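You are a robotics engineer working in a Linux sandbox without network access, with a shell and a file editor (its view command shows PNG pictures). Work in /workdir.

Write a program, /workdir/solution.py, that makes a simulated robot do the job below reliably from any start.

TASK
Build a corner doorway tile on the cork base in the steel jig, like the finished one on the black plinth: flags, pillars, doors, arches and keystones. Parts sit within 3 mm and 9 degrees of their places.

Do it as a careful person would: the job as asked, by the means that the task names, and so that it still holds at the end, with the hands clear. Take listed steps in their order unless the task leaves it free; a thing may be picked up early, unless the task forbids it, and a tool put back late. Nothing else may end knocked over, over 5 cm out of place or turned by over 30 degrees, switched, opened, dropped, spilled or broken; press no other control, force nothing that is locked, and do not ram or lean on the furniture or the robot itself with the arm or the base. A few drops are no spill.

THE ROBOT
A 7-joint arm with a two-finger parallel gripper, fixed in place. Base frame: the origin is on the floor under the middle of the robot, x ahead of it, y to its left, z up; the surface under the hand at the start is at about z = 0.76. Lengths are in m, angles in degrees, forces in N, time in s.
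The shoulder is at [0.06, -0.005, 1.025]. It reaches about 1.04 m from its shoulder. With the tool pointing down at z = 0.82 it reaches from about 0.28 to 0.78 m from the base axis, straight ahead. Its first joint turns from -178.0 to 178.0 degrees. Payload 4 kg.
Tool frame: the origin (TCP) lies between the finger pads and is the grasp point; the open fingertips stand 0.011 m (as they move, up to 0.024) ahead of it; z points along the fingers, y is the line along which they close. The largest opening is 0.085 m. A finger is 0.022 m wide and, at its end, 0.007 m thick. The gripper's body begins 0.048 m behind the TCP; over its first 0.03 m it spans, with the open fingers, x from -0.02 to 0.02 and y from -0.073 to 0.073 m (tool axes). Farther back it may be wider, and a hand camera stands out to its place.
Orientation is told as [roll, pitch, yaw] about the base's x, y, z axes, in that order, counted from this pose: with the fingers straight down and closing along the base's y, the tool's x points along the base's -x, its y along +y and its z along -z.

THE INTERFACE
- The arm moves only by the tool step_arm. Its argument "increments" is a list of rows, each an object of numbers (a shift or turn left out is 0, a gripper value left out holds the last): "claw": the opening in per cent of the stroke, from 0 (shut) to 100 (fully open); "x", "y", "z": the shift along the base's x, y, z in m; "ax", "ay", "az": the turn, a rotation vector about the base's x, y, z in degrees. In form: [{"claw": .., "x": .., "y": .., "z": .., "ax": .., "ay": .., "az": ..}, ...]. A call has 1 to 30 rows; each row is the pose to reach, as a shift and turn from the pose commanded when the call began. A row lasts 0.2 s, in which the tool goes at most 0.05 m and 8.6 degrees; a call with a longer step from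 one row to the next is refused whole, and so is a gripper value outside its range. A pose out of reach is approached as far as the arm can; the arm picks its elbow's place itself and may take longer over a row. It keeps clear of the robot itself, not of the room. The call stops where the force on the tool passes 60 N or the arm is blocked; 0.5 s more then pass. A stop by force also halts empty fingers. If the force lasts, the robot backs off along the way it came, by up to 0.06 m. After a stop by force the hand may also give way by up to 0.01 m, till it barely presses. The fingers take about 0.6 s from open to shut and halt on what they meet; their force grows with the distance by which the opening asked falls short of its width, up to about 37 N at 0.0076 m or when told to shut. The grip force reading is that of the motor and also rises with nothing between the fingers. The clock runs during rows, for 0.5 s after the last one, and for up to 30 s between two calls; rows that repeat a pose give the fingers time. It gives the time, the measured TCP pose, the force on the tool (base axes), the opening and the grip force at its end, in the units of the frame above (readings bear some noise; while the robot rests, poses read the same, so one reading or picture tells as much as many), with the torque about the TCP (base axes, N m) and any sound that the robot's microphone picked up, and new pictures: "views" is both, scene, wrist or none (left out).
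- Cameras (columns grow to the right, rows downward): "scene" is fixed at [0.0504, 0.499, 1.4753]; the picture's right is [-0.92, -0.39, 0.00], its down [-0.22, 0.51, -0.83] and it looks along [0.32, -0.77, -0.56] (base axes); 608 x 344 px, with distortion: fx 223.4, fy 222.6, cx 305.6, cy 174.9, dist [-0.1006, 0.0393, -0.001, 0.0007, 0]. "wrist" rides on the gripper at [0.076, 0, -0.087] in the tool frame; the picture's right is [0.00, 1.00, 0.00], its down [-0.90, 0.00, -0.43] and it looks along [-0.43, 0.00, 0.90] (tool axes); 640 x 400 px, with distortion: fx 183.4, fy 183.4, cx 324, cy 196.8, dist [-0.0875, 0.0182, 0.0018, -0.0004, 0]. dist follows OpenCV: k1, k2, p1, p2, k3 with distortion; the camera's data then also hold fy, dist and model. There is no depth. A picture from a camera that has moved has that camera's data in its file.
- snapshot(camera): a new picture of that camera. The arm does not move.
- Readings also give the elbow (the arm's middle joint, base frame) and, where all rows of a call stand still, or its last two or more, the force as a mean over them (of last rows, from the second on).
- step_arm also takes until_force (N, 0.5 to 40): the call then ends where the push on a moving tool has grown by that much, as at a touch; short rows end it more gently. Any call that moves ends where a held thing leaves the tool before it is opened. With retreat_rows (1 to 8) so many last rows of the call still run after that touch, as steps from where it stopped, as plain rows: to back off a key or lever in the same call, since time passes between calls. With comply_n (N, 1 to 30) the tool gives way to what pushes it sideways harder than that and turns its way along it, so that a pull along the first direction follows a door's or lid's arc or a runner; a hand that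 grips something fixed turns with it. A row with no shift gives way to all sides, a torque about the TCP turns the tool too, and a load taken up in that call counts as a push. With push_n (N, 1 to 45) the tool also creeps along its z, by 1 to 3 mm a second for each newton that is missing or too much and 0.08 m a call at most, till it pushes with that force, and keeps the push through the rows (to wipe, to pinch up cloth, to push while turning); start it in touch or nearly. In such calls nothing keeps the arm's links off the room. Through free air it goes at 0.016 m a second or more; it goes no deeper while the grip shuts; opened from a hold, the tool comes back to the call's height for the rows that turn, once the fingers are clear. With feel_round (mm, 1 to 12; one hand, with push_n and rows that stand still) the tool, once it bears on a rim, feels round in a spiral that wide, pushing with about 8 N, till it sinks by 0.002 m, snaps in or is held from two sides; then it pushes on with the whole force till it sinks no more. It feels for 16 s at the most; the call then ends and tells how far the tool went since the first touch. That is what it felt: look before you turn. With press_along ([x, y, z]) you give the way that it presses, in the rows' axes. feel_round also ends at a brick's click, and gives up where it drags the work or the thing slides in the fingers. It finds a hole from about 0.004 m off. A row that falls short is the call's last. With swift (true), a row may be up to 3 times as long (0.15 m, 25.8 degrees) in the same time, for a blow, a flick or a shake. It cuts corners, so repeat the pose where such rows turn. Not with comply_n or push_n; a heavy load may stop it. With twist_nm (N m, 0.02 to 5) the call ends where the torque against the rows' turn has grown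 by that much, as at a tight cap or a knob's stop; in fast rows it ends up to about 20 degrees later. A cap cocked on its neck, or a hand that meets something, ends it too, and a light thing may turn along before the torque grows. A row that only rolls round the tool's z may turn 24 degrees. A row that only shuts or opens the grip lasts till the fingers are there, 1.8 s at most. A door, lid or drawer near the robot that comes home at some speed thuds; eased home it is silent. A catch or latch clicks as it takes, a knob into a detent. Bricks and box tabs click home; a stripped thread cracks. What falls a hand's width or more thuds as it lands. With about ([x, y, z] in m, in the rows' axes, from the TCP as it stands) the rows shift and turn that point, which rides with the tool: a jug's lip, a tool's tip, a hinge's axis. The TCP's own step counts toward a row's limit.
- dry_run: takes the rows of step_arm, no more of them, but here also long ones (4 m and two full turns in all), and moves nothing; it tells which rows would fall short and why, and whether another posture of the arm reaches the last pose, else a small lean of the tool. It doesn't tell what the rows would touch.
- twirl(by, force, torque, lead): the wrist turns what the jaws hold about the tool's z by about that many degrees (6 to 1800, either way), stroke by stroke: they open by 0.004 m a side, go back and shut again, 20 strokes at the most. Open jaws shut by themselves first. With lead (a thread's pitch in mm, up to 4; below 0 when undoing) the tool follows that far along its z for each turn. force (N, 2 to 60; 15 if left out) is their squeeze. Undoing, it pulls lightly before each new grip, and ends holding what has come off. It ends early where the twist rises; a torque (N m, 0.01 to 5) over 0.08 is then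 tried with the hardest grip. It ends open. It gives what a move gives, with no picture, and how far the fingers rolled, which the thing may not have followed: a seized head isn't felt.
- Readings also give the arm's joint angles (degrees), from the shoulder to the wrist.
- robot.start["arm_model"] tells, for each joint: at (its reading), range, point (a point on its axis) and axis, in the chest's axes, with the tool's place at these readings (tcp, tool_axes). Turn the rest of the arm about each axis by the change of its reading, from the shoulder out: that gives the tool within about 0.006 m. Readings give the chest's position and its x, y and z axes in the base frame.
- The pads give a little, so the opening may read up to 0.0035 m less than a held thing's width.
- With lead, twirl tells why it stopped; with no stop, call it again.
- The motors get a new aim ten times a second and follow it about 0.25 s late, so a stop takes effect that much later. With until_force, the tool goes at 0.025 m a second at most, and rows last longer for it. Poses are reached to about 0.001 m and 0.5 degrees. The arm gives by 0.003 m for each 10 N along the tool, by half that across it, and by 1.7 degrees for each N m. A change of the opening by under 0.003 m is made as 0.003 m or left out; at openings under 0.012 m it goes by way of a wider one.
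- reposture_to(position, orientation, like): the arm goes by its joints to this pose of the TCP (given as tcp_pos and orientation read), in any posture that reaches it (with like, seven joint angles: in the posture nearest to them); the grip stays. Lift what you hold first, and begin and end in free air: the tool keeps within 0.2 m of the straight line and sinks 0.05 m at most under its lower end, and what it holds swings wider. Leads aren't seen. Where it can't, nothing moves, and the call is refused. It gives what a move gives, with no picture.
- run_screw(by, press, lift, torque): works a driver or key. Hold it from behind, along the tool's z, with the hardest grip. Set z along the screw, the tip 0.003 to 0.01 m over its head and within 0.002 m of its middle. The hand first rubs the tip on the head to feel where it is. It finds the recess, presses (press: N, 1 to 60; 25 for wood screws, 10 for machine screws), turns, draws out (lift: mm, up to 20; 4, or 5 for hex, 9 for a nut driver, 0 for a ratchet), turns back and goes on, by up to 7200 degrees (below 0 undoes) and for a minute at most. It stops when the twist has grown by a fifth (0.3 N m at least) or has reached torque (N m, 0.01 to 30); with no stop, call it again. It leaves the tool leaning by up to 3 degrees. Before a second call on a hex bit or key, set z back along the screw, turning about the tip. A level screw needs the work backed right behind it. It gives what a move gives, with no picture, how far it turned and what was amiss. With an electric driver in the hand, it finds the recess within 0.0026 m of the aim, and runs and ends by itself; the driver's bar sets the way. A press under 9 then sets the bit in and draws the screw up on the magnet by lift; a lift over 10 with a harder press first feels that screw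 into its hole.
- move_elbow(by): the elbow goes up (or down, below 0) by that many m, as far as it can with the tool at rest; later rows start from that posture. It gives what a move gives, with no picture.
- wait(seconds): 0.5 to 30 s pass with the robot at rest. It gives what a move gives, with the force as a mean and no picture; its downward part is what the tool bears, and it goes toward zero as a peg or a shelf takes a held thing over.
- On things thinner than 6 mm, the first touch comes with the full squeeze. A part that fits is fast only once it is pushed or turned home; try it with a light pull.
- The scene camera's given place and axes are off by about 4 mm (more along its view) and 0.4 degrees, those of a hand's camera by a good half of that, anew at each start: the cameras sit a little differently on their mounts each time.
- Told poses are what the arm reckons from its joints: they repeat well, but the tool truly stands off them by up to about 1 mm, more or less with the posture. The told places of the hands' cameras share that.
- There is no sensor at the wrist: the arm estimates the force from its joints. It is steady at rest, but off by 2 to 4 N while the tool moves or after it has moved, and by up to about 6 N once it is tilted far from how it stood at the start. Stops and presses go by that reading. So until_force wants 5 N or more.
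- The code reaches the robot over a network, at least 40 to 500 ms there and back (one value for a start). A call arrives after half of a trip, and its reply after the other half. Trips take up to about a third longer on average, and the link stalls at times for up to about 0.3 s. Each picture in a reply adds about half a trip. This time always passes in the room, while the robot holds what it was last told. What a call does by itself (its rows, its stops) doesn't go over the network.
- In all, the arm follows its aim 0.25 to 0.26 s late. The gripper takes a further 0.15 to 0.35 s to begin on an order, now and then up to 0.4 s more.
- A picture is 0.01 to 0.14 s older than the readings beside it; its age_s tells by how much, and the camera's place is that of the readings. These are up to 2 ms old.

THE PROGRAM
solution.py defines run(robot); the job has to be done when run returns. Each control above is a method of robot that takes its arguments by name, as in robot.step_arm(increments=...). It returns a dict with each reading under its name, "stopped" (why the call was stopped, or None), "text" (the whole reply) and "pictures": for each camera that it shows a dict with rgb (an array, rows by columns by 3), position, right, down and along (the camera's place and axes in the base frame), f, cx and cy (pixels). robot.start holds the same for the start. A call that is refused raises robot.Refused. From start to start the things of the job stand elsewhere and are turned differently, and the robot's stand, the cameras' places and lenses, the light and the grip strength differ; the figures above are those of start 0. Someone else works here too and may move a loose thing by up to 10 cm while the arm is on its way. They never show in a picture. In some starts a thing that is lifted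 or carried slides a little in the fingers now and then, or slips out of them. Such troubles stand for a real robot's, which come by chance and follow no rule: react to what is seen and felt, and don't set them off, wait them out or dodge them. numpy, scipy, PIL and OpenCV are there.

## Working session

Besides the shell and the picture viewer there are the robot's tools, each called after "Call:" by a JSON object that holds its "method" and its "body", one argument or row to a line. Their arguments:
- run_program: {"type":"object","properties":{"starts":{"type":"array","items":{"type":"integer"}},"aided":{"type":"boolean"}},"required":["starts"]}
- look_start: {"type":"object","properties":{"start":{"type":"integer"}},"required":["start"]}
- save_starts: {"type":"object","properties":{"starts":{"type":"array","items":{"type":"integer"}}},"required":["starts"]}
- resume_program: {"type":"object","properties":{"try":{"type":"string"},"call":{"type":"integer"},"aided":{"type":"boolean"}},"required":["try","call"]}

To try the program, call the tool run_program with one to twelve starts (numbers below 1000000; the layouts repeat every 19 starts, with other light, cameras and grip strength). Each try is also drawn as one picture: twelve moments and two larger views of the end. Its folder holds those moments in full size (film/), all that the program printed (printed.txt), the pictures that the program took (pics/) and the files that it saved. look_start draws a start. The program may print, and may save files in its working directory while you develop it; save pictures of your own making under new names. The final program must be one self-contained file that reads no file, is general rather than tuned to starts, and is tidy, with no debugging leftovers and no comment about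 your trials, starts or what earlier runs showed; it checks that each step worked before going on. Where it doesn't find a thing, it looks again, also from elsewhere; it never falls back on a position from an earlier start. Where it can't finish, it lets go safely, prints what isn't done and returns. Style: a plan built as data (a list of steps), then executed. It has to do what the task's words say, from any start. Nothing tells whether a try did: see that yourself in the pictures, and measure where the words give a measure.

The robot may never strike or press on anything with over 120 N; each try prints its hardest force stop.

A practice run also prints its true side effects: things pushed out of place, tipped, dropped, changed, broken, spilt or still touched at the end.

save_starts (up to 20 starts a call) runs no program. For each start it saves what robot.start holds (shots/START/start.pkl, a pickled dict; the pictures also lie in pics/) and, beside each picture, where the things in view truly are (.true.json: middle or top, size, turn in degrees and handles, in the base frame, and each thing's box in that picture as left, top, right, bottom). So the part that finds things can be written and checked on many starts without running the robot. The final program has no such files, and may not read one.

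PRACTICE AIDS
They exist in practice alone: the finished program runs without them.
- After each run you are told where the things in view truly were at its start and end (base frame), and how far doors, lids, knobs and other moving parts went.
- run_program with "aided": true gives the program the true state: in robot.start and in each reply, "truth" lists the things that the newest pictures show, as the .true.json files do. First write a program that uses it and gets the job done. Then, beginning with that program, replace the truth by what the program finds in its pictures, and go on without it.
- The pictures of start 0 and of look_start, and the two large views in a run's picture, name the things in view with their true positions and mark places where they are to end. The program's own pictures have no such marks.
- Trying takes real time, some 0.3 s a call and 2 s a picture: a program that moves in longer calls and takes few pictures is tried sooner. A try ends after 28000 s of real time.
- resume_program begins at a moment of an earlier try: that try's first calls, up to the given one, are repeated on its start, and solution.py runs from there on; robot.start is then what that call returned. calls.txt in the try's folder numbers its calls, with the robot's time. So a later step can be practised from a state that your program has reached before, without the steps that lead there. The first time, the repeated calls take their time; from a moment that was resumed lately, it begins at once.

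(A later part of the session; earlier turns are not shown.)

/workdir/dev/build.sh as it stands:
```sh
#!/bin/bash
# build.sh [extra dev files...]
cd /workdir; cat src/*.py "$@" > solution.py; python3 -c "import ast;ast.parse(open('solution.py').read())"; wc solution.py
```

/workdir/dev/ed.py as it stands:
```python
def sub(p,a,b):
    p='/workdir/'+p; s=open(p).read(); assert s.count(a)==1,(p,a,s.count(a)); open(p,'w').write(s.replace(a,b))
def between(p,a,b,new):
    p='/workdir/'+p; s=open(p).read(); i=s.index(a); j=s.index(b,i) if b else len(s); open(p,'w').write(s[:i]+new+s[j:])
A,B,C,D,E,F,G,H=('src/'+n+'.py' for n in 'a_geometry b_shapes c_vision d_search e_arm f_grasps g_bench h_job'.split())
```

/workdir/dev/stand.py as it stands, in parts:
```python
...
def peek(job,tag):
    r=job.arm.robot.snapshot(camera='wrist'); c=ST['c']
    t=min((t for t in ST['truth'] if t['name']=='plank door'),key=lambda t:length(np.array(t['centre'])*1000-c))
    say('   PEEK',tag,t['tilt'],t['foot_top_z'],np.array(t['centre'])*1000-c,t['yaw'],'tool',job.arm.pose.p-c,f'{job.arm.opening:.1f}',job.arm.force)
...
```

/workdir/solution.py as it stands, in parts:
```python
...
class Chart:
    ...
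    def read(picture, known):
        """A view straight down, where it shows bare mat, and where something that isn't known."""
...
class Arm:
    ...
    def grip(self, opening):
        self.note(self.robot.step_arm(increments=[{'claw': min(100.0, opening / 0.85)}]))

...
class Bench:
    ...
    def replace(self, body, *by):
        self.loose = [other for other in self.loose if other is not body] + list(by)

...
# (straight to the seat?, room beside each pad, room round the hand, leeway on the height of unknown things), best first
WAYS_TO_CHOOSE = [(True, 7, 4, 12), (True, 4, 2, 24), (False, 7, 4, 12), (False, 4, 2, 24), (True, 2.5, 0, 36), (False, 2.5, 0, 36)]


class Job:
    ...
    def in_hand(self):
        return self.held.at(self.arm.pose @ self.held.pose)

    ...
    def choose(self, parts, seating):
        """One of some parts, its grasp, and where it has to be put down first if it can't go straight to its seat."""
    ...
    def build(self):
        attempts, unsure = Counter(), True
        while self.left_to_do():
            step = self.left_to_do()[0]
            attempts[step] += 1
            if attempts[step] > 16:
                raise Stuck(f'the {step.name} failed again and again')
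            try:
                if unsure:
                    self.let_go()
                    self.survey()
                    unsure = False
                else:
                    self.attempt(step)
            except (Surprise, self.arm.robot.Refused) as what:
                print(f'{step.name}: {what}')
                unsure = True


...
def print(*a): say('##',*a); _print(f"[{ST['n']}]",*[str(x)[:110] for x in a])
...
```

```bash
cd /workdir && cat dev/stand.py; cat dev/harness.py | head -80; ls runs | tail -8; tail -40 runs/027*/diag.txt | cut -c1-200
```

```text
# ======== dev: stand a door up again and again
LIMIT.update(surveys=12,real=3000)
def build(job):
    job.survey(); b=job.bench; step=PLAN[7]; res=[]; rng=np.random.default_rng(1)
    for k in range(9):
        try:
            door=min((x for x in b.loose if x.kind=='door'),key=lambda x:abs(x.corners[:,2].min()-TABLE))
            terrain=Terrain(b.chart,b.bodies(),4,12); seating=seating_grasps(step,b.seat(step),b.jig.centre,terrain)
            ground=Terrain(b.chart,b.bodies(but=door),4,0); job.failed.clear(); how='thick'
            if door.tilt>.1 or k%2==0:
                known,part,grasp,target=job.choose([door],seating); b.replace(known,part); how='thick' if target is None else 'turn' if target.tilt<.1 else 'flat'
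            else:
                part=door; how='edge'
                for grasp,up in ways_to_take(door,ground,7,[]):
                    if up[2]>.99 and abs(grasp.tool.R[0,1])>.9 and angle_between(grasp.tool.R[:,2],-UP)>35:
                        target=job.free_spot(door,door.pose@grasp.tool,grasp,up,ground,seating)
                        if target is not None: break
                else: continue
            if not job.take(part,grasp): continue
            job.put_aside(seating) if target is None else job.set_down(target)
            job.arm.look(); t=min((t for t in ST['truth'] if t['name']=='plank door'),key=lambda t:length(np.array(t['centre'])*1000-b.loose[-1].centre))
            res.append(f"{how}:{t['tilt']}")
        except Surprise as e:
            res.append('!'+str(e)[:25]); job.let_go(); job.survey()
    _print(' '.join(res))
Job.build=build
def verdict(): return ''
def peek(job,tag):
    r=job.arm.robot.snapshot(camera='wrist'); c=ST['c']
    t=min((t for t in ST['truth'] if t['name']=='plank door'),key=lambda t:length(np.array(t['centre'])*1000-c))
    say('   PEEK',tag,t['tilt'],t['foot_top_z'],np.array(t['centre'])*1000-c,t['yaw'],'tool',job.arm.pose.p-c,f'{job.arm.opening:.1f}',job.arm.force)
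def set_down(self,target,blind=False):
    arm=self.arm; ST['c']=target.centre
    self.carry(target.pose @ self.held.pose.inverse(), 14)
    self.measure_hold(arm.look()); peek(self,'over')
    goal = target.pose @ self.held.pose.inverse()
    arm.move(Pose(at_height(goal.p, max(arm.pose.p[2], goal.p[2] + 8)), goal.R), pace=20)
    arm.move(goal.shifted(-6 * UP), pace=5, guard=5); peek(self,'touch')
    arm.rise(2); peek(self,'risen')
    part=self.in_hand(); arm.grip(min(self.grasp.opening, max(self.grasp.width, arm.opening) + 8)); peek(self,'open'); peek(self,'open2')
    self.held = None
    depth = part.corners[:, 2].max() - arm.pose.apply(hand_points(round(arm.opening)))[:, 2].min()
    arm.move(arm.pose.shifted(-way_in(arm.pose) * (max(depth, 0) + 12)), pace=10); peek(self,'away')
    self.bench.loose.append(target)
Job.set_down=set_down


# ======== dev harness
import pickle, time, traceback, os
cv2.setNumThreads(1)
np.set_printoptions(precision=1, suppress=True, linewidth=200)
KIND={'holed floor flag':'holed flag','plain floor flag':'plain flag','corner pillar':'pillar','door jamb':'jamb','plank door':'door','stone arch':'arch','ochre keystone':'keystone','steel tile jig':'jig','slotted parts holder':'holder'}
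LOG=[]; EV=[]; ST={'t':0,'n':0,'truth':None}; DIAG=[]
def say(*a): DIAG.append(f"[{ST['n']} {ST['t']:.0f}s] "+' '.join(map(str,a)))
_print=print
def print(*a): say('##',*a); _print(f"[{ST['n']}]",*[str(x)[:110] for x in a])
class Spy:
    def __init__(s,r): s.r=r; s.start=r.start; s.Refused=r.Refused; LOG.append(('start',{},r.start))
    def __getattr__(s,name):
        def call(**kw):
            r=getattr(s.r,name)(**kw); ST['n']+=1; ST['t']=r.get('time_s',ST['t']); LOG.append((name,kw,r))
            if r.get('truth'): ST['truth']=r['truth']
            if r.get('sound'): say('sound',r['sound'])
            return r
        return call
def state(job):
    b=job.bench
    return dict(jig=tuple(b.jig.pose),loose=[(x.kind,tuple(x.pose)) for x in b.loose],built=[PLAN.index(s) for s in b.built],
                held=job.held and (job.held.kind,tuple(job.held.pose)),cam=(job.arm.camera.error,job.arm.camera.blur),n=ST['n']) if b else None
def vs_truth(body):
    c=[t for t in ST['truth'] or [] if KIND.get(t['name'])==body.kind]
    if not c: return ''
    t=min(c,key=lambda t:length(np.array(t['centre'])*1000-body.centre))
    return f"truth d {np.array(t['centre'])*1000-body.centre} yaw {wrap(t['yaw']-heading(body.pose.R[:,0])):.1f} tilt {t['tilt']}"
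def wrapm(cls,name,after):
    f=getattr(cls,name)
    def g(self,*a,**k):
        t0=time.process_time(); r=f(self,*a,**k); after(self,r,time.process_time()-t0,*a,**k); return r
    setattr(cls,name,g)
LAST={}
_fit=fit
def fit(*a):
    LAST['fit']=r=_fit(*a); return r
def jf(job,body): return job.bench.jig.pose.inverse().apply(body.centre).round()
JOB=[]
def a_survey(job,r,dt):
    say('survey',f'{dt:.0f}s cpu','missing',job.bench.missing(),'built',len(job.bench.built),'cam',job.arm.camera.error*[1,1,1,57,57,57],f'{job.arm.camera.blur:.2f}',[(b.kind[:3],*map(int,jf(job,b)),round(b.tilt)) for b in job.bench.loose if b.tilt>.1]); EV.append(('survey',state(job)))
wrapm(Job,'survey',a_survey)
wrapm(Job,'choose',lambda job,r,dt,parts,seating: r and say('==',job.left_to_do()[0].name,f'{dt:.1f}s','at',jf(job,r[1]),f'r {length((r[1].centre-SHOULDER)[:2]):.0f}','up',r[1].pose.R[2],'slack',r[2].slack,f'direct lean {angle_between(r[2].tool.R[:,2],-UP):.0f}' if r[3] is None else f"turn: close {r[2].tool.R[:,1]} slants {angle_between((r[1].pose@r[2].tool).R[:,2],-UP):.0f} {angle_between((r[3].pose@r[2].tool).R[:,2],-UP):.0f} -> up {r[3].pose.R[2]} at {jf(job,r[3])}"))
wrapm(Bench,'reconsider',lambda b,r,dt,body,views: ST.get('taking') and (say('  examine',f'q {r.quality:.2f} moved',r.body.centre-body.centre,f'{length(turn_between(body.pose.R,r.body.pose.R)):.1f}',vs_truth(r.body)),EV.append(('examine',state(JOB[0]),(r.body.kind,tuple(r.body.pose))))))
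wrapm(Job,'take',lambda job,r,dt,part,grasp: r and say('  took',f'w {job.arm.opening:.1f}','hold-nominal',job.held.centre-grasp.tool.inverse().apply(part.shape.centre)))
_take=Job.take
def take(job,*a):
    ST['taking']=1
    try:
        r=_take(job,*a)
        if r: EV.append(('took',state(job)))
        return r
    finally: ST['taking']=0
Job.take=take
wrapm(Chart,'suspects',lambda c,r,dt,*a: say('  suspects',*[JOB[0].bench.jig.pose.inverse().apply(p).round() for p in r]))
wrapm(Job,'drag_clear',lambda job,r,dt,part: say('  DRAG from',jf(job,part),'tool z',job.bench.jig.pose.R.T@job.arm.pose.R[:,2],'forces',[l[2].get('ft_force') for l in LOG[-3:]],[l[2].get('tcp_pos') for l in LOG[-3:]],[l[2].get('stopped') for l in LOG[-3:]]))
wrapm(Job,'press',lambda job,r,dt,step: say('  PRESS'))
wrapm(Job,'insert',lambda job,r,dt,step: r or print('regrasp',step.name))
LIMIT={'real':3600,'surveys':8}
_sv=Job.survey
def survey(job):
    ST['surveys']=ST.get('surveys',0)+1
    if ST['surveys']>LIMIT['surveys'] or time.time()-ST['t0']>LIMIT['real']: raise Stuck('DEV LIMIT')
    _sv(job)
Job.survey=survey
_rj=Bench.refit_jig
def refit_jig(b,*a,**k):
    j=b.jig
    try: _rj(b,*a,**k)
    finally: say('  jig',f"q {LAST['fit'].quality:.2f}",b.jig.pose.p-j.pose.p,f'{turn_between(j.pose.R,b.jig.pose.R)[2]:.1f} z {b.jig.pose.p[2]-TABLE:.1f}')
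Bench.refit_jig=refit_jig
_mh=Job.measure_hold
def measure_hold(job,p):
    h=job.held; st=state(job); LAST['like']=[]
    try: _mh(job,p)
    finally:
        step=job.left_to_do()[0]
        say('  hold','same' if length(job.held.pose.p-h.pose.p)<.01 else 'CHANGED',(job.held.pose.p-h.pose.p)[[0,2]],f'{turn_between(h.pose.R,job.held.pose.R)[1]:.1f}','to seat',job.in_hand().centre-job.bench.seat(step).centre,vs_truth(job.in_hand())); EV.append(('hold',st,state(job)))
Job.measure_hold=measure_hold
025_start410
025_start411
026_start401
026_start404
026_start407
026_start410
027_start404
027_start410tail: option used in invalid context -- 4
```

```bash
cd /workdir && for d in runs/023* runs/024*; do echo "$d: $(grep -v '^$' $d/printed.txt | tr '\n' '|' | cut -c1-260)"; done
```

```text
runs/023_start380: [404] The tile is built.|calls 404 sim 852s real 1050s cpu 94s feels 1|TRUTH all seated | peak force 8|
runs/023_start381: [390] The tile is built.|calls 390 sim 688s real 957s cpu 99s feels 2|TRUTH all seated | peak force 6|
runs/023_start382: [389] The tile is built.|calls 389 sim 660s real 967s cpu 132s feels 2|TRUTH all seated | peak force 7|
runs/023_start383: [87] first jamb flag: stopped in row 18: the held thing left the tool; the commanded pose is now the measured one|[88] first jamb flag: the holed flag is not in the fingers as it should be|[410] second arch: the arch is not in the fingers as it should be|[550]
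runs/023_start384: [78] inner flag: a loose part has moved|[463] The tile is built.|calls 463 sim 792s real 1060s cpu 123s feels 1|TRUTH all seated | peak force 9|
runs/023_start385: [268] first jamb: a loose part has moved|[532] The tile is built.|calls 532 sim 996s real 1247s cpu 124s feels 8|TRUTH all seated | peak force 9|
runs/023_start386: [65] inner flag: stopped in row 7: the held thing left the tool; the commanded pose is now the measured one|[171] second jamb flag: stopped in row 10: the held thing left the tool; the commanded pose is now the measured one|[276] regrasp corner pillar|[578] Th
runs/023_start387: [281] first arch: the fingers met something at the arch|[433] The tile is built.|calls 433 sim 795s real 1028s cpu 120s feels 1|TRUTH all seated | peak force 11|
runs/023_start388: [405] The tile is built.|calls 405 sim 655s real 984s cpu 99s feels 2|TRUTH all seated | peak force 9|
runs/023_start389: [95] inner flag: a loose part has moved|[347] first arch: stopped in row 10: the held thing left the tool; the commanded pose is now the measured one|[511] The tile is built.|calls 511 sim 822s real 1118s cpu 141s feels 1|TRUTH all seated | peak force 6|
runs/023_start390: [388] The tile is built.|calls 388 sim 640s real 898s cpu 96s feels 2|TRUTH all seated | peak force 8|
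runs/023_start391: [428] The tile is built.|calls 428 sim 743s real 1148s cpu 214s feels 1|TRUTH all seated | peak force 9|
runs/024_start392: [451] The tile is built.|calls 451 sim 718s real 1394s cpu 135s feels 3|TRUTH all seated | peak force 8|
runs/024_start393: [88] regrasp first jamb flag|[433] The tile is built.|calls 433 sim 907s real 1568s cpu 107s feels 6|TRUTH all seated | peak force 9|
runs/024_start394: [223] regrasp first jamb|[450] The tile is built.|calls 450 sim 804s real 1474s cpu 152s feels 0|TRUTH all seated | peak force 5|
runs/024_start395: [418] The tile is built.|calls 418 sim 692s real 1401s cpu 162s feels 1|TRUTH all seated | peak force 7|
runs/024_start396: [79] inner flag: a loose part has moved|[493] The tile is built.|calls 493 sim 980s real 1665s cpu 158s feels 3|TRUTH all seated | peak force 10|
runs/024_start397: [397] The tile is built.|calls 397 sim 651s real 1319s cpu 143s feels 1|TRUTH all seated | peak force 6|
runs/024_start398: [403] The tile is built.|calls 403 sim 770s real 1440s cpu 151s feels 1|TRUTH all seated | peak force 5|
runs/024_start399: [384] The tile is built.|calls 384 sim 687s real 1198s cpu 98s feels 0|TRUTH all seated | peak force 5|
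runs/024_start400: [401] The tile is built.|calls 401 sim 737s real 1319s cpu 103s feels 1|TRUTH all seated | peak force 9|
runs/024_start401: [114] second jamb flag: the holed flag has just been moved|[443] The tile is built.|calls 443 sim 753s real 1489s cpu 170s feels 2|TRUTH all seated | peak force 7|
runs/024_start402: [57] inner flag: the plain flag is not where it was|[477] The tile is built.|calls 477 sim 985s real 1603s cpu 132s feels 1|TRUTH all seated | peak force 13|
runs/024_start403: [413] The tile is built.|calls 413 sim 784s real 1341s cpu 104s feels 1|TRUTH all seated | peak force 10|
```

```bash
cd /workdir && grep -h PEEK runs/027_start404/diag.txt | cut -c1-170 | head -30; python3 - <<'E'
s=open('dev/stand.py').read()
s=s.replace("part=self.in_hand(); arm.grip(min(self.grasp.opening, max(self.grasp.width, arm.opening) + 8)); peek(self,'open'); peek(self,'open2')",
"part=self.in_hand(); w=max(self.grasp.width, arm.opening)\n    arm.grip(w-2); peek(self,'ease'); arm.grip(w+1.5); peek(self,'ajar'); arm.grip(min(self.grasp.opening, w + 8)); peek(self,'open')")
s=s.replace("peek(self,'over')","").replace("; peek(self,'touch')","")
s=s.replace("if door.tilt>.1 or k%2==0:","if door.tilt>.1 or k==0:")
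open('dev/stand.py','w').write(s)
E
dev/build.sh dev/harness.py dev/stand.py && python3 -c "import runpy;runpy.run_path('solution.py')" && echo ok
```

```text
[64 111s]    PEEK over 0 [0.774, 0.834] [ 0.3  0.6 14.5] 140.0 tool [-0.  -0.4 45.1] 6.0 [0.1, 1.8, -0.5]
[67 114s]    PEEK touch 0 [0.76, 0.82] [0.3 1.6 0.5] 140.0 tool [-0.3  0.3 31.1] 6.0 [-1.2, 0.4, 1.6]
[69 115s]    PEEK risen 0 [0.762, 0.822] [0.3 0.6 2.5] 140.0 tool [-0.  -0.2 33.3] 6.0 [-1.2, 0.4, 0.2]
[71 116s]    PEEK open 0 [0.76, 0.82] [0.3 0.6 0.5] 140.0 tool [ 0.1 -0.3 33.3] 14.0 [-1.0, 0.4, 0.4]
[72 116s]    PEEK open2 0 [0.76, 0.82] [0.3 0.6 0.5] 140.0 tool [ 0.1 -0.3 33.3] 14.0 [-1.0, 0.4, 0.4]
[74 118s]    PEEK away 0 [0.76, 0.82] [0.3 0.6 0.5] 140.0 tool [-0.2  0.3 67.3] 14.0 [-1.6, 2.4, -0.8]
[90 136s]    PEEK over 1 [0.774, 0.834] [ 0.3  0.6 14.5] 140.0 tool [ 2.5  2.3 19.4] 43.6 [-2.3, 0.5, -2.2]
[93 139s]    PEEK touch 1 [0.76, 0.82] [0.3 0.6 0.5] 140.0 tool [2.4 2.6 5. ] 43.6 [-3.1, 2.0, -1.4]
[95 140s]    PEEK risen 1 [0.762, 0.823] [0.3 0.6 2.5] 140.0 tool [2.3 2.8 7.3] 43.6 [-3.2, 1.7, -1.9]
[97 141s]    PEEK open 0 [0.76, 0.82] [ 1.3 -0.4  0.5] 140.0 tool [2.3 2.8 7.4] 52.4 [-3.2, 1.8, -1.7]
[98 141s]    PEEK open2 0 [0.76, 0.82] [ 1.3 -0.4  0.5] 140.0 tool [2.3 2.8 7.4] 52.4 [-3.2, 1.8, -1.7]
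[100 143s]    PEEK away 0 [0.76, 0.82] [ 1.3 -0.4  0.5] 140.0 tool [ 1.9  2.8 66.8] 52.4 [-0.8, 1.1, -2.2]
[116 160s]    PEEK over 0 [0.774, 0.834] [ 0.3  0.6 14.5] 140.0 tool [-0.6 -0.6 44.6] 6.0 [-1.0, 0.0, -0.1]
[119 163s]    PEEK touch 0 [0.76, 0.82] [0.3 1.6 0.5] 140.0 tool [ 0.7  0.3 30.9] 6.0 [-1.0, 1.4, -0.3]
[121 164s]    PEEK risen 0 [0.762, 0.822] [0.3 0.6 2.5] 140.0 tool [ 0.6  0.2 32.9] 6.0 [-1.6, 1.0, -0.5]
[123 165s]    PEEK open 0 [0.76, 0.82] [-1.7  2.6  0.5] 140.0 tool [ 0.3  0.3 32.7] 14.0 [-0.6, 0.8, 0.0]
[124 165s]    PEEK open2 0 [0.76, 0.82] [-1.7  2.6  0.5] 140.0 tool [ 0.3  0.3 32.7] 14.0 [-0.6, 0.8, 0.0]
[126 166s]    PEEK away 0 [0.76, 0.82] [-1.7  2.6  0.5] 140.0 tool [ 0.3 -0.  68. ] 14.0 [-1.1, 1.5, -0.3]
[140 183s]    PEEK over 0 [0.774, 0.834] [ 0.3  0.6 14.5] 140.0 tool [ 2.8  2.4 19.8] 43.6 [-2.0, 0.6, -2.2]
[143 186s]    PEEK touch 0 [0.76, 0.82] [0.3 0.6 0.5] 140.0 tool [2.4 3.2 5.7] 43.6 [-2.2, 0.6, 0.3]
[145 187s]    PEEK risen 0 [0.762, 0.822] [1.3 1.6 2.5] 140.0 tool [3.4 3.5 7.7] 43.6 [-1.7, 0.5, -2.0]
[147 188s]    PEEK open 0 [0.76, 0.82] [-0.7  2.6  0.5] 140.0 tool [3.4 3.5 7.7] 52.4 [-1.3, 0.4, -1.8]
[148 188s]    PEEK open2 0 [0.76, 0.82] [-0.7  2.6  0.5] 140.0 tool [3.4 3.5 7.7] 52.4 [-1.3, 0.4, -1.8]
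[150 190s]    PEEK away 0 [0.76, 0.82] [-0.7  2.6  0.5] 140.0 tool [ 3.1  3.  65.8] 52.4 [-1.9, 1.1, -2.5]
[167 208s]    PEEK over 1 [0.774, 0.834] [ 0.3  1.6 14.5] 140.0 tool [ 0.6 -0.1 44.5] 6.0 [-1.4, 0.9, -1.2]
[170 210s]    PEEK touch 1 [0.76, 0.82] [0.3 0.6 0.5] 140.0 tool [ 0.4 -0.7 30.7] 6.0 [-0.5, 1.1, 0.1]
[172 211s]    PEEK risen 0 [0.762, 0.822] [-0.7  1.6  2.5] 140.0 tool [ 0.3 -0.  33. ] 6.0 [-1.5, 0.3, -1.5]
[174 212s]    PEEK open 0 [0.76, 0.82] [0.3 1.6 0.5] 140.0 tool [ 0.3 -0.1 32.9] 14.0 [-1.1, 0.4, -0.8]
[175 212s]    PEEK open2 0 [0.76, 0.82] [0.3 1.6 0.5] 140.0 tool [ 0.3 -0.1 32.9] 14.0 [-1.1, 0.4, -0.8]
[177 214s]    PEEK away 0 [0.76, 0.82] [0.3 1.6 0.5] 140.0 tool [-0.3  0.7 67.8] 14.0 [-1.3, 0.5, 0.0]
  1988  11162 108907 solution.py
ok
```

Call:
{"method": "run_program", "body": {
  "starts": [404,410],
  "aided": true
}}

```text
start 404: the program ran to its end; ended at 377 s after 304 calls; force stops 0; side effects: none; picture: runs/028_start404/film.png
truly, at the start (base frame, m): holed floor flag middle [0.457, -0.651, 0.764], turned -7.0 degrees; holed floor flag middle [0.361, -0.643, 0.764], turned -161.0 degrees; holed floor flag middle [0.382, -0.435, 0.764], turned -99.0 degrees; plain floor flag middle [0.424, -0.56, 0.764], turned -107.0 degrees; corner pillar middle [0.01, -0.405, 0.798], turned -155.0 degrees; door jamb middle [-0.101, -0.361, 0.788], turned -178.0 degrees; door jamb middle [0.122, -0.375, 0.788], turned -70.0 degrees; plank door middle [0.046, -0.51, 0.795], turned 144.0 degrees; plank door middle [0.071, -0.477, 0.795], turned 144.0 degrees; stone arch middle [0.231, -0.401, 0.774], turned 163.0 degrees; stone arch middle [0.07, -0.378, 0.774], turned -102.0 degrees; ochre keystone middle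 [0.16, -0.414, 0.768], turned 76.0 degrees; ochre keystone middle [0.478, -0.592, 0.768], turned -136.0 degrees; finished sample tile middle [0.575, -0.505, 0.818], turned 180.0 degrees; steel tile jig middle [0.27, -0.525, 0.777], turned 180.0 degrees
truly, at the end (base frame, m): holed floor flag middle [0.457, -0.651, 0.764], turned -7.0 degrees; holed floor flag middle [0.361, -0.643, 0.764], turned -161.0 degrees; holed floor flag middle [0.382, -0.435, 0.764], turned -99.0 degrees; plain floor flag middle [0.424, -0.56, 0.764], turned -107.0 degrees; corner pillar middle [0.01, -0.405, 0.798], turned -155.0 degrees; door jamb middle [-0.101, -0.361, 0.788], turned -178.0 degrees; door jamb middle [0.122, -0.375, 0.788], turned -70.0 degrees; plank door middle [0.046, -0.511, 0.795], turned 144.0 degrees; plank door middle [0.15, -0.526, 0.79], turned 80.0 degrees; stone arch middle [0.231, -0.401, 0.774], turned 163.0 degrees; stone arch middle [0.07, -0.378, 0.774], turned -102.0 degrees; ochre keystone middle [0.16, -0.414, 0.768], turned 76.0 degrees; ochre keystone middle [0.478, -0.592, 0.768], turned -136.0 degrees; slotted parts holder middle [0.058, -0.494, 0.769], turned 144.0 degrees; steel tile jig middle [0.27, -0.525, 0.777], turned 180.0 degrees; rough plaster cast middle [0.25, -0.66, 0.766], turned 180.0 degrees
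thick:0 edge:90 !the door is not where it  turn:0 edge:0 edge:0 edge:0 edge:0 edge:0
[304] Not done: inner flag, first jamb flag, second jamb flag, corner flag, corner pillar, first jamb, second jamb, 
calls 304 sim 377s real 445s cpu 69s feels 0

start 410: the program ran to its end; ended at 137 s after 78 calls; force stops 0; side effects: none; picture: runs/028_start410/film.png
truly, at the start (base frame, m): holed floor flag middle [0.481, -0.187, 0.764], turned 14.0 degrees; holed floor flag middle [0.421, -0.282, 0.764], turned 116.0 degrees; holed floor flag middle [0.646, -0.299, 0.764], turned 0.0 degrees; plain floor flag middle [0.754, -0.248, 0.764], turned 33.0 degrees; corner pillar middle [0.72, -0.305, 0.798], turned -113.0 degrees; door jamb middle [0.384, -0.412, 0.788], turned -25.0 degrees; door jamb middle [0.28, -0.45, 0.788], turned -139.0 degrees; plank door middle [0.39, -0.543, 0.795], turned -162.0 degrees; plank door middle [0.377, -0.503, 0.795], turned -162.0 degrees; stone arch middle [0.256, -0.63, 0.774], turned 122.0 degrees; stone arch middle [0.218, -0.499, 0.774], turned -94.0 degrees; ochre keystone middle [0.323, -0.387, 0.768], turned 41.0 degrees; ochre keystone middle [0.443, -0.224, 0.768], turned 146.0 degrees; finished sample tile middle [0.728, -0.127, 0.818], turned -135.0 degrees; steel tile jig middle [0.527, -0.357, 0.777], turned -135.0 degrees; rough plaster cast middle [0.608, -0.467, 0.766], turned -135.0 degrees
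truly, at the end (base frame, m): holed floor flag middle [0.481, -0.187, 0.764], turned 14.0 degrees; holed floor flag middle [0.421, -0.282, 0.764], turned 116.0 degrees; holed floor flag middle [0.646, -0.299, 0.764], turned 0.0 degrees; plain floor flag middle [0.754, -0.248, 0.764], turned 33.0 degrees; corner pillar middle [0.72, -0.305, 0.798], turned -113.0 degrees; door jamb middle [0.384, -0.412, 0.788], turned -25.0 degrees; door jamb middle [0.28, -0.45, 0.788], turned -139.0 degrees; plank door middle [0.588, -0.206, 0.79], turned -140.0 degrees; plank door middle [0.377, -0.502, 0.795], turned -162.0 degrees; stone arch middle [0.256, -0.63, 0.774], turned 122.0 degrees; stone arch middle [0.218, -0.499, 0.774], turned -94.0 degrees; ochre keystone middle [0.323, -0.387, 0.768], turned 41.0 degrees; ochre keystone middle [0.443, -0.224, 0.768], turned 146.0 degrees; finished sample tile middle [0.728, -0.127, 0.818], turned -135.0 degrees; steel tile jig middle [0.527, -0.357, 0.777], turned -135.0 degrees; rough plaster cast middle [0.608, -0.467, 0.766], turned -135.0 degrees
thick:0
[78] Not done: inner flag, first jamb flag, second jamb flag, corner flag, corner pillar, first jamb, second jamb, 
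calls 78 sim 137s real 244s cpu 121s feels 0
```

```bash
cd /workdir && grep -h PEEK runs/028_start404/diag.txt | cut -c1-150 | sed -n 6,45p
```

```text
[91 139s]    PEEK risen 0 [0.762, 0.822] [0.3 0.6 2.5] 140.0 tool [3.  3.1 6.4] 43.6 [-2.0, -0.6, -1.9]
[93 140s]    PEEK ease 0 [0.762, 0.822] [0.3 0.6 2.5] 140.0 tool [3.  3.  6.4] 43.6 [-2.2, -0.5, -1.5]
[95 142s]    PEEK ajar 90 [0.76, 0.766] [-16.7 -24.4 -26.5] 142.0 tool [3.  3.  6.4] 45.2 [-2.2, -0.5, -1.8]
[97 143s]    PEEK open 90 [0.76, 0.766] [-16.7 -24.4 -26.5] 142.0 tool [3.  3.  6.4] 52.0 [-2.2, -0.5, -1.7]
[99 145s]    PEEK away 90 [0.76, 0.766] [-16.7 -24.4 -26.5] 142.0 tool [ 2.7  3.5 66.1] 52.0 [-1.5, 1.2, -2.2]
[166 237s]    PEEK risen 0 [0.762, 0.822] [0.3 0.6 2.5] 80.0 tool [22.8 -3.6 16.7] 43.9 [2.2, 1.7, -1.4]
[168 238s]    PEEK ease 0 [0.762, 0.822] [0.3 1.6 2.5] 80.0 tool [22.7 -3.6 16.5] 43.9 [2.3, 1.1, -1.4]
[170 240s]    PEEK ajar 0 [0.76, 0.82] [0.3 1.6 0.5] 80.0 tool [22.8 -3.7 16.6] 45.6 [2.1, 1.2, -1.3]
[172 241s]    PEEK open 0 [0.76, 0.82] [0.3 1.6 0.5] 80.0 tool [22.8 -3.7 16.6] 51.6 [2.2, 1.1, -1.4]
[174 242s]    PEEK away 0 [0.76, 0.82] [0.3 1.6 0.5] 80.0 tool [23.1 -4.4 64.5] 51.6 [2.8, 1.0, -2.6]
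[193 268s]    PEEK risen 0 [0.762, 0.822] [-0.7  1.6  2.5] 80.0 tool [ 1.7 -0.   4.3] 43.9 [1.4, 2.0, -1.0]
[195 270s]    PEEK ease 0 [0.762, 0.822] [-0.7  1.6  2.5] 80.0 tool [ 1.7 -0.   4.1] 43.9 [1.6, 1.9, -0.8]
[197 271s]    PEEK ajar 0 [0.76, 0.82] [0.3 1.6 0.5] 80.0 tool [ 1.7 -0.   4. ] 45.2 [1.5, 1.9, -0.6]
[199 272s]    PEEK open 0 [0.76, 0.82] [0.3 1.6 0.5] 80.0 tool [ 1.7 -0.   4. ] 52.4 [1.4, 2.1, -0.7]
[201 274s]    PEEK away 0 [0.76, 0.82] [0.3 1.6 0.5] 80.0 tool [ 1.8  0.3 66.1] 52.4 [0.1, 0.5, -0.7]
[217 293s]    PEEK risen 0 [0.762, 0.822] [0.3 0.6 2.5] 80.0 tool [ 1.9 -0.3  3.7] 43.9 [0.1, 1.3, -1.3]
[219 294s]    PEEK ease 0 [0.762, 0.822] [0.3 0.6 2.5] 80.0 tool [ 1.8 -0.3  3.6] 43.9 [0.0, 1.2, -1.1]
[221 295s]    PEEK ajar 0 [0.76, 0.82] [0.3 0.6 0.5] 80.0 tool [ 1.9 -0.3  3.6] 45.6 [-0.1, 1.3, -1.0]
[223 296s]    PEEK open 0 [0.76, 0.82] [0.3 0.6 0.5] 80.0 tool [ 1.9 -0.3  3.6] 51.6 [0.2, 1.4, -0.9]
[225 298s]    PEEK away 0 [0.76, 0.82] [0.3 0.6 0.5] 80.0 tool [ 1.8 -0.1 66.2] 51.6 [0.3, 0.9, -0.8]
[243 319s]    PEEK risen 1 [0.762, 0.822] [0.3 0.6 2.5] 80.0 tool [ 1.9 -0.   3.5] 43.9 [0.2, 1.1, -1.0]
[245 320s]    PEEK ease 1 [0.762, 0.822] [0.3 0.6 2.5] 80.0 tool [ 1.9 -0.   3.3] 43.9 [0.4, 1.0, -0.7]
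[247 321s]    PEEK ajar 0 [0.76, 0.82] [0.3 0.6 0.5] 80.0 tool [ 1.9 -0.1  3.2] 45.2 [0.1, 1.0, -0.6]
[249 323s]    PEEK open 0 [0.76, 0.82] [0.3 0.6 0.5] 80.0 tool [ 1.9 -0.1  3.2] 52.4 [0.3, 1.0, -0.7]
[251 325s]    PEEK away 0 [0.76, 0.82] [0.3 0.6 0.5] 80.0 tool [ 1.9 -0.1 66.5] 52.4 [1.9, 2.3, -0.8]
[267 343s]    PEEK risen 1 [0.762, 0.822] [0.3 0.6 2.5] 80.0 tool [ 1.9 -0.1  3.8] 43.9 [-1.0, 1.1, -1.0]
[269 344s]    PEEK ease 1 [0.762, 0.822] [0.3 0.6 2.5] 80.0 tool [ 1.9 -0.1  3.6] 43.9 [-1.0, 1.2, -0.8]
[271 346s]    PEEK ajar 0 [0.76, 0.82] [0.3 0.6 0.5] 80.0 tool [ 1.9 -0.1  3.6] 45.6 [-1.1, 1.2, -0.8]
[273 347s]    PEEK open 0 [0.76, 0.82] [0.3 0.6 0.5] 80.0 tool [ 1.9 -0.1  3.6] 52.4 [-1.0, 1.1, -0.9]
[275 349s]    PEEK away 0 [0.76, 0.82] [0.3 0.6 0.5] 80.0 tool [ 1.6  0.7 66.6] 52.4 [0.5, 1.6, 0.2]
[294 370s]    PEEK risen 0 [0.762, 0.822] [0.3 0.6 2.5] 80.0 tool [ 2.8 -0.6  3.1] 43.9 [1.2, -0.4, -2.3]
[296 371s]    PEEK ease 0 [0.762, 0.822] [0.3 0.6 2.5] 80.0 tool [ 2.5 -0.6  2.6] 43.9 [1.1, 0.1, -1.5]
[298 372s]    PEEK ajar 0 [0.76, 0.82] [0.3 0.6 0.5] 80.0 tool [ 2.5 -0.6  2.6] 45.6 [1.2, 0.2, -1.4]
[300 373s]    PEEK open 0 [0.76, 0.82] [0.3 0.6 0.5] 80.0 tool [ 2.5 -0.6  2.6] 52.4 [1.2, 0.1, -1.3]
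[302 375s]    PEEK away 0 [0.76, 0.82] [0.3 0.6 0.5] 80.0 tool [ 2.8 -0.1 66.4] 52.4 [0.7, 1.5, -2.7]
```

```bash
cd /workdir && grep -h "edge\|thick" runs/026*/printed.txt runs/027*/printed.txt; sed -i 's/arm.rise(2); peek/arm.rise(0.6); peek/' dev/stand.py && sed -i 's/range(9)/range(11)/' dev/stand.py && dev/build.sh dev/harness.py dev/stand.py && python3 -c "import runpy;runpy.run_path('solution.py')" && echo ok
```

```text
thick:0 thick:0 thick:0 thick:0 thick:0 thick:0 thick:0
thick:86 !the door is not where it  turn:0 edge:0 thick:0 edge:90 !the door is not where it  turn:0 thick:0 edge:0 thick:0 edge:0 thick:0 edge:90
thick:0 thick:0 thick:0 thick:0 thick:0 thick:0 thick:0
thick:90 !the door is not where it  flat:90 turn:0 edge:90 !the door is not where it  turn:90 !the door is not where it  turn:90 !the door is not where it  turn:0 thick:0 edge:0
thick:0 edge:0 thick:0 edge:0 thick:0 edge:0 thick:0 edge:0 thick:0
thick:90 !the door is not where it  flat:90 turn:0 edge:0 thick:90 !the door is not where it  turn:0
  1988  11162 108910 solution.py
ok
```

```bash
cd /workdir && python3 - <<'E'
s=open('dev/stand.py').read()
s=s.replace("    arm.grip(w-2); peek(self,'ease'); arm.grip(w+1.5); peek(self,'ajar'); arm.grip(","    if w>14: arm.grip(w-2); arm.grip(w+1.5); peek(self,'ajar')\n    arm.grip(")
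s=s.replace("if door.tilt>.1 or k==0:","if door.tilt>.1 or k%3==0:")
s=s.replace("                else: continue","                else:\n                    known,part,grasp,target=job.choose([door],seating); b.replace(known,part); how='thick'")
open('dev/stand.py','w').write(s)
E
dev/build.sh dev/harness.py dev/stand.py && python3 -c "import runpy;runpy.run_path('solution.py')" && echo ok
```

```text
  1990  11165 109003 solution.py
ok
```

Call:
{"method": "run_program", "body": {
  "starts": [404,410,402],
  "aided": true
}}

```text
start 404: the program ran to its end; ended at 548 s after 392 calls; force stops 0; side effects: none; picture: runs/029_start404/film.png
truly, at the start (base frame, m): holed floor flag middle [0.457, -0.651, 0.764], turned -7.0 degrees; holed floor flag middle [0.361, -0.643, 0.764], turned -161.0 degrees; holed floor flag middle [0.382, -0.435, 0.764], turned -99.0 degrees; plain floor flag middle [0.424, -0.56, 0.764], turned -107.0 degrees; corner pillar middle [0.01, -0.405, 0.798], turned -155.0 degrees; door jamb middle [-0.101, -0.361, 0.788], turned -178.0 degrees; door jamb middle [0.122, -0.375, 0.788], turned -70.0 degrees; plank door middle [0.046, -0.51, 0.795], turned 144.0 degrees; plank door middle [0.071, -0.477, 0.795], turned 144.0 degrees; stone arch middle [0.231, -0.401, 0.774], turned 163.0 degrees; stone arch middle [0.07, -0.378, 0.774], turned -102.0 degrees; ochre keystone middle [0.16, -0.414, 0.768], turned 76.0 degrees; ochre keystone middle [0.478, -0.592, 0.768], turned -136.0 degrees; finished sample tile middle [0.575, -0.505, 0.818], turned 180.0 degrees; steel tile jig middle [0.27, -0.525, 0.777], turned 180.0 degrees
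truly, at the end (base frame, m): holed floor flag middle [0.457, -0.651, 0.764], turned -7.0 degrees; holed floor flag middle [0.361, -0.643, 0.764], turned -161.0 degrees; holed floor flag middle [0.382, -0.435, 0.764], turned -99.0 degrees; plain floor flag middle [0.424, -0.56, 0.764], turned -107.0 degrees; corner pillar middle [0.01, -0.405, 0.798], turned -155.0 degrees; door jamb middle [-0.101, -0.361, 0.788], turned -178.0 degrees; door jamb middle [0.122, -0.375, 0.788], turned -70.0 degrees; plank door middle [0.046, -0.51, 0.795], turned 144.0 degrees; plank door middle [0.15, -0.526, 0.79], turned 80.0 degrees; stone arch middle [0.231, -0.401, 0.774], turned 163.0 degrees; stone arch middle [0.07, -0.378, 0.774], turned -102.0 degrees; ochre keystone middle [0.16, -0.414, 0.768], turned 76.0 degrees; ochre keystone middle [0.478, -0.592, 0.768], turned -136.0 degrees; steel tile jig middle [0.27, -0.525, 0.777], turned 180.0 degrees; slotted parts holder middle [0.058, -0.493, 0.769], turned 144.0 degrees; rough plaster cast middle [0.25, -0.66, 0.766], turned 180.0 degrees
thick:0 edge:0 edge:90 !the door is not where it  turn:90 !the door is not where it  turn:0 edge:90 !the door is not where it  flat:90 turn:0
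[392] Not done: inner flag, first jamb flag, second jamb flag, corner flag, corner pillar, first jamb, second jamb, 
calls 392 sim 548s real 603s cpu 124s feels 0

start 410: the program ran to its end; ended at 541 s after 375 calls; force stops 0; side effects: none; picture: runs/029_start410/film.png
truly, at the start (base frame, m): holed floor flag middle [0.481, -0.187, 0.764], turned 14.0 degrees; holed floor flag middle [0.421, -0.282, 0.764], turned 116.0 degrees; holed floor flag middle [0.646, -0.299, 0.764], turned 0.0 degrees; plain floor flag middle [0.754, -0.248, 0.764], turned 33.0 degrees; corner pillar middle [0.72, -0.305, 0.798], turned -113.0 degrees; door jamb middle [0.384, -0.412, 0.788], turned -25.0 degrees; door jamb middle [0.28, -0.45, 0.788], turned -139.0 degrees; plank door middle [0.39, -0.543, 0.795], turned -162.0 degrees; plank door middle [0.377, -0.503, 0.795], turned -162.0 degrees; stone arch middle [0.256, -0.63, 0.774], turned 122.0 degrees; stone arch middle [0.218, -0.499, 0.774], turned -94.0 degrees; ochre keystone middle [0.323, -0.387, 0.768], turned 41.0 degrees; ochre keystone middle [0.443, -0.224, 0.768], turned 146.0 degrees; finished sample tile middle [0.728, -0.127, 0.818], turned -135.0 degrees; steel tile jig middle [0.527, -0.357, 0.777], turned -135.0 degrees; rough plaster cast middle [0.608, -0.467, 0.766], turned -135.0 degrees
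truly, at the end (base frame, m): holed floor flag middle [0.481, -0.187, 0.764], turned 14.0 degrees; holed floor flag middle [0.421, -0.282, 0.764], turned 116.0 degrees; holed floor flag middle [0.646, -0.299, 0.764], turned 0.0 degrees; plain floor flag middle [0.754, -0.248, 0.764], turned 33.0 degrees; corner pillar middle [0.72, -0.305, 0.798], turned -113.0 degrees; door jamb middle [0.384, -0.412, 0.788], turned -25.0 degrees; door jamb middle [0.28, -0.45, 0.788], turned -139.0 degrees; plank door middle [0.587, -0.145, 0.763], turned -179.0 degrees; plank door middle [0.377, -0.503, 0.795], turned -162.0 degrees; stone arch middle [0.256, -0.63, 0.774], turned 122.0 degrees; stone arch middle [0.218, -0.499, 0.774], turned -94.0 degrees; ochre keystone middle [0.323, -0.387, 0.768], turned 41.0 degrees; ochre keystone middle [0.443, -0.224, 0.768], turned 146.0 degrees; finished sample tile middle [0.728, -0.127, 0.818], turned -135.0 degrees; steel tile jig middle [0.527, -0.357, 0.777], turned -135.0 degrees; rough plaster cast middle [0.608, -0.467, 0.766], turned -135.0 degrees
thick:0 thick:90 !the door is not where it  flat:90 turn:0 edge:90 !the door is not where it  turn:0 edge:0 thick:0 edge:90
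[375] Not done: inner flag, first jamb flag, second jamb flag, corner flag, corner pillar, first jamb, second jamb, 
calls 375 sim 541s real 688s cpu 213s feels 0

start 402: the program ran to its end; ended at 459 s after 288 calls; force stops 0; side effects: none; picture: runs/029_start402/film.png
truly, at the start (base frame, m): holed floor flag middle [0.556, -0.18, 0.764], turned 38.0 degrees; holed floor flag middle [0.464, -0.203, 0.764], turned -60.0 degrees; holed floor flag middle [0.299, -0.276, 0.764], turned -88.0 degrees; plain floor flag middle [0.606, -0.252, 0.764], turned -3.0 degrees; corner pillar middle [0.405, -0.16, 0.798], turned 176.0 degrees; door jamb middle [0.147, -0.41, 0.788], turned -73.0 degrees; door jamb middle [0.225, -0.288, 0.788], turned -95.0 degrees; plank door middle [0.228, -0.477, 0.795], turned -155.0 degrees; plank door middle [0.21, -0.439, 0.795], turned -155.0 degrees; stone arch middle [0.503, -0.083, 0.774], turned 19.0 degrees; stone arch middle [0.322, -0.399, 0.774], turned -126.0 degrees; ochre keystone middle [0.231, -0.366, 0.768], turned 165.0 degrees; ochre keystone middle [0.649, -0.209, 0.768], turned 130.0 degrees; finished sample tile middle [0.622, -0.092, 0.818], turned -135.0 degrees
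truly, at the end (base frame, m): holed floor flag middle [0.556, -0.18, 0.764], turned 38.0 degrees; plain floor flag middle [0.606, -0.252, 0.764], turned -3.0 degrees; door jamb middle [0.147, -0.41, 0.788], turned -73.0 degrees; door jamb middle [0.225, -0.288, 0.788], turned -95.0 degrees; plank door middle [0.121, -0.532, 0.79], turned -160.0 degrees; plank door middle [0.21, -0.439, 0.795], turned -155.0 degrees; stone arch middle [0.503, -0.083, 0.774], turned 19.0 degrees; ochre keystone middle [0.649, -0.209, 0.768], turned 130.0 degrees; slotted parts holder middle [0.219, -0.458, 0.769], turned -155.0 degrees; single doorway tile middle [0.251, -0.64, 0.789], turned -135.0 degrees; grey floor tile middle [0.191, -0.7, 0.764], turned -130.0 degrees; primed floor tile middle [0.308, -0.704, 0.764], turned -134.0 degrees; bare floor tile middle [0.251, -0.76, 0.763], turned -138.0 degrees; yellow stippling brush middle [0.409, -0.584, 0.764], turned -51.0 degrees; brown paint pot lid middle [0.391, -0.761, 0.799], turned -135.0 degrees; blue mop brush middle [0.455, -0.566, 0.764], turned -44.0 degrees
thick:0 thick:0 thick:0 thick:0 thick:0 thick:0 thick:0 thick:0 thick:0 thick:0 thick:0
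[288] Not done: inner flag, first jamb flag, second jamb flag, corner flag, corner pillar, first jamb, second jamb, 
calls 288 sim 459s real 473s cpu 66s feels 0
```

```bash
cd /workdir && grep -h "PEEK\|==" runs/029_start404/diag.txt runs/029_start410/diag.txt | cut -c1-170 | grep -B4 -A1 "PEEK [a-z]* \(9\|8\)[0-9]* " | grep -v "PEEK away 90" | head -70
```

```text
[90 142s]    PEEK ajar 0 [0.76, 0.82] [0.4 0.6 0.5] 139.0 tool [2.6 3.7 6.4] 45.2 [-1.5, 0.3, -0.5]
[92 143s]    PEEK open 0 [0.76, 0.82] [0.4 0.6 0.5] 139.0 tool [2.6 3.7 6.3] 52.0 [-1.6, 0.3, -0.6]
[94 145s]    PEEK away 0 [0.76, 0.82] [0.4 0.6 0.5] 139.0 tool [ 2.2  3.7 63.3] 52.0 [-1.4, 0.9, -1.9]
[113 166s]    PEEK risen 0 [0.76, 0.82] [0.4 0.6 0.5] 140.0 tool [2.6 2.9 5.2] 43.6 [-1.0, 0.7, -0.7]
[116 168s]    PEEK ajar 90 [0.76, 0.766] [-20.6 -24.4 -26.5] 140.0 tool [2.4 2.7 6.1] 45.2 [-1.0, 0.7, -2.1]
[118 170s]    PEEK open 90 [0.76, 0.766] [-20.6 -24.4 -26.5] 140.0 tool [2.4 2.7 6. ] 52.0 [-1.0, 0.8, -2.0]
[121 172s] == inner flag 0.1s at [120.  -0.  29.] r 534 up [0. 0. 1.] slack 7 direct lean 0
[169 237s] == inner flag 0.5s at [141.  26.   3.] r 557 up [0. 1. 0.] slack 7 turn: close [-1. -0. -0.] slants 40 50 -> up [0. 0. 1.] at [120.   0.  29.]
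[187 272s]    PEEK risen 0 [0.76, 0.82] [0.4 1.6 0.5] 80.0 tool [22.4 -3.2 18.3] 43.9 [1.1, 1.4, -0.5]
[190 275s]    PEEK ajar 90 [0.76, 0.766] [ 29.4  -4.4 -26.5] 79.0 tool [22.4 -3.2 18.3] 45.2 [1.2, 1.2, -0.9]
[192 276s]    PEEK open 90 [0.76, 0.766] [ 29.4  -4.4 -26.5] 79.0 tool [22.4 -3.2 18.2] 52.4 [1.3, 1.3, -0.9]
[242 346s] == inner flag 0.2s at [91.  6.  3.] r 546 up [0. 1. 0.] slack 7 turn: close [-1. -0. -0.] slants 40 50 -> up [0. 0. 1.] at [120.   0.  29.]
--
[263 382s]    PEEK ajar 0 [0.76, 0.82] [-0.6  0.6  0.5] 100.0 tool [-21.2  -3.9  20.7] 45.6 [-1.7, 0.7, -0.1]
[265 383s]    PEEK open 0 [0.76, 0.82] [-0.6  0.6  0.5] 100.0 tool [-21.2  -3.9  20.7] 52.4 [-1.7, 0.7, 0.1]
[267 384s]    PEEK away 0 [0.76, 0.82] [-0.6  0.6  0.5] 100.0 tool [-21.4  -3.4  65.1] 52.8 [-2.6, 1.9, -1.7]
[286 411s]    PEEK risen 0 [0.76, 0.82] [0.4 0.6 0.5] 120.0 tool [-9.2 -6.1 14.2] 43.9 [-2.7, 1.4, -2.0]
[289 413s]    PEEK ajar 89 [0.76, 0.767] [-27.6 -16.4 -26.5] 120.0 tool [-9.2 -6.2 14.3] 45.2 [-2.8, 1.3, -2.4]
[291 414s]    PEEK open 90 [0.76, 0.766] [-27.6 -16.4 -26.5] 120.0 tool [-9.1 -6.2 14.3] 52.4 [-2.8, 1.2, -2.6]
[340 476s] == inner flag 0.6s at [148.  18.   3.] r 548 up [0. 1. 0.] slack 7 turn: close [1. 0. 0.] slants 0 0 -> up [0. 1. 0.] at [120.   0.   3.]
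[358 510s]    PEEK risen 90 [0.76, 0.766] [0.4 0.6 0.2] 100.0 tool [ 2.9  0.2 20. ] 43.9 [-1.3, 3.0, 0.3]
[361 512s]    PEEK ajar 90 [0.76, 0.766] [0.4 0.6 0.2] 100.0 tool [ 2.8  0.4 20.8] 45.6 [-1.6, 2.6, -0.3]
[363 514s]    PEEK open 90 [0.76, 0.766] [0.4 0.6 0.2] 100.0 tool [ 2.8  0.4 20. ] 51.6 [-1.4, 1.9, -0.2]
[366 515s] == inner flag 0.3s at [120.   0.   3.] r 534 up [0. 1. 0.] slack 7 turn: close [-1. -0. -0.] slants 30 60 -> up [0. 0. 1.] at [120.   0.  29.]
--
[81 151s]    PEEK away 0 [0.76, 0.82] [1.2 1.2 0.5] -140.0 tool [ 1.2  0.1 65.7] 14.0 [-0.5, 0.3, -0.4]
[82 151s] == inner flag 0.1s at [-149.  -63.   29.] r 567 up [0. 0. 1.] slack 7 direct lean 0
[100 172s]    PEEK risen 0 [0.76, 0.82] [-0.8  1.2  0.5] -140.0 tool [-0.3  0.4 30.6] 6.0 [0.2, 0.2, -0.6]
[102 174s]    PEEK open 5 [0.76, 0.82] [-2.8  3.2  0.5] -140.0 tool [-0.3  0.2 31.7] 14.0 [-0.2, -0.3, 0.2]
[105 175s] == inner flag 0.1s at [-149.  -63.   29.] r 567 up [0. 0. 1.] slack 7 direct lean 0
[151 243s] == inner flag 0.4s at [-152.  -93.    3.] r 541 up [ 0. -1.  0.] slack 7 turn: close [1. 0. 0.] slants 0 0 -> up [ 0. -1.  0.] at [-149.  -63.    3.]
[169 280s]    PEEK risen 90 [0.76, 0.766] [-0.8 -0.8  0.2] 160.0 tool [-0.5 -2.9 20. ] 44.0 [-0.6, -0.4, 0.0]
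[172 283s]    PEEK ajar 90 [0.76, 0.766] [-0.8  0.2  0.2] 160.0 tool [-0.5 -2.8 20. ] 45.5 [-0.1, -0.9, 0.0]
[174 285s]    PEEK open 90 [0.76, 0.766] [-0.8  0.2  0.2] 160.0 tool [-0.5 -2.8 20. ] 52.7 [-0.2, -0.9, -0.1]
[177 286s] == inner flag 0.4s at [-149.  -63.    3.] r 567 up [ 0. -1.  0.] slack 7 turn: close [1. 0. 0.] slants 40 50 -> up [0. 0. 1.] at [-149.  -63.   29.]
--
[198 312s]    PEEK ajar 0 [0.76, 0.82] [-0.8 -0.8  0.5] 160.0 tool [ -7.5 -20.3   5.3] 45.5 [0.0, 2.6, 1.1]
[200 313s]    PEEK open 0 [0.76, 0.82] [-0.8 -0.8  0.5] 160.0 tool [ -7.4 -20.4   6.4] 52.7 [0.0, 3.0, 1.0]
[202 315s]    PEEK away 0 [0.76, 0.82] [-0.8 -0.8  0.5] 160.0 tool [ -7.5 -20.1  62.6] 52.7 [-1.5, 3.4, -0.6]
[219 336s]    PEEK risen 2 [0.76, 0.82] [-0.8  0.2  0.5] 160.0 tool [1.3 1.8 1.8] 44.0 [-0.9, -0.2, 1.0]
[222 339s]    PEEK ajar 90 [0.76, 0.766] [ 10.2  30.2 -26.5] 160.0 tool [0.8 1.5 2.2] 45.2 [-1.2, -0.7, -0.2]
[224 340s]    PEEK open 90 [0.76, 0.766] [ 10.2  30.2 -26.5] 160.0 tool [0.9 1.5 2.3] 52.0 [-1.1, -0.7, -0.1]
[227 343s] == inner flag 0.1s at [-149.  -63.   29.] r 567 up [0. 0. 1.] slack 7 direct lean 0
--
[342 505s]    PEEK risen 0 [0.76, 0.82] [0.2 0.2 0.5] 160.0 tool [-0.  -0.1 30.3] 6.0 [0.1, 0.2, 0.2]
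[344 506s]    PEEK open 0 [0.76, 0.82] [0.2 0.2 0.5] 160.0 tool [-0.2  0.1 31.1] 14.0 [-0.1, 0.7, -0.3]
[346 508s]    PEEK away 0 [0.76, 0.82] [0.2 0.2 0.5] 160.0 tool [ 0.1  0.2 65.7] 14.0 [-0.2, -1.0, -1.9]
[366 533s]    PEEK risen 1 [0.76, 0.82] [-0.8 -0.8  0.5] -179.0 tool [ 0.2 -2.4  1.5] 44.0 [0.7, 1.6, -0.3]
[369 536s]    PEEK ajar 90 [0.76, 0.766] [ -0.8  32.2 -26.5] -179.0 tool [ 0.2 -2.3  1.5] 46.0 [0.7, 1.6, -0.7]
[371 538s]    PEEK open 90 [0.76, 0.766] [ -0.8  32.2 -26.5] -179.0 tool [ 0.2 -2.3  1.5] 52.0 [0.8, 1.6, -0.6]
```

```bash
cd /workdir && python3 - <<'E'
exec(open('/workdir/dev/ed.py').read())
sub(H,"if attempts[step] > 16:","if attempts[step] > MOST_ATTEMPTS:")
sub(H,"""(True, 2.5, 0, 36), (False, 2.5, 0, 36)]
""","""(True, 2.5, 0, 36), (False, 2.5, 0, 36)]
MOST_ATTEMPTS = 24
""")
E
cp -r src src_bak6; dev/build.sh && python3 -c "import runpy;runpy.run_path('solution.py')" && echo loads
python3 - <<'E'
import ast,re,collections
s=open('/workdir/solution.py').read()
t=ast.parse(s)
code=re.sub(r'PATTERNS = """.*?"""','',s,flags=re.S)
names=[n.name for n in ast.walk(t) if isinstance(n,(ast.FunctionDef,ast.ClassDef))]+[x.id for n in t.body if isinstance(n,ast.Assign) for tg in n.targets for x in ast.walk(tg) if isinstance(x,ast.Name)]
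print('unused',[n for n in names if len(re.findall(r'\b'+n+r'\b',code))<2])
print('max line',max(len(l) for l in s.splitlines()), sum(len(l)>140 for l in s.splitlines()))
print([l for l in code.splitlines() if re.search(r'truth|open\(|pickle|debug|TODO',l)])
E
python3 -m pyflakes solution.py 2>&1 | head
```

```text
 1820 10517 98556 solution.py
loads
unused ['wrap', '__matmul__', 'PATTERNS']
max line 154 8
[]
python3.13: No module named pyflakes
```

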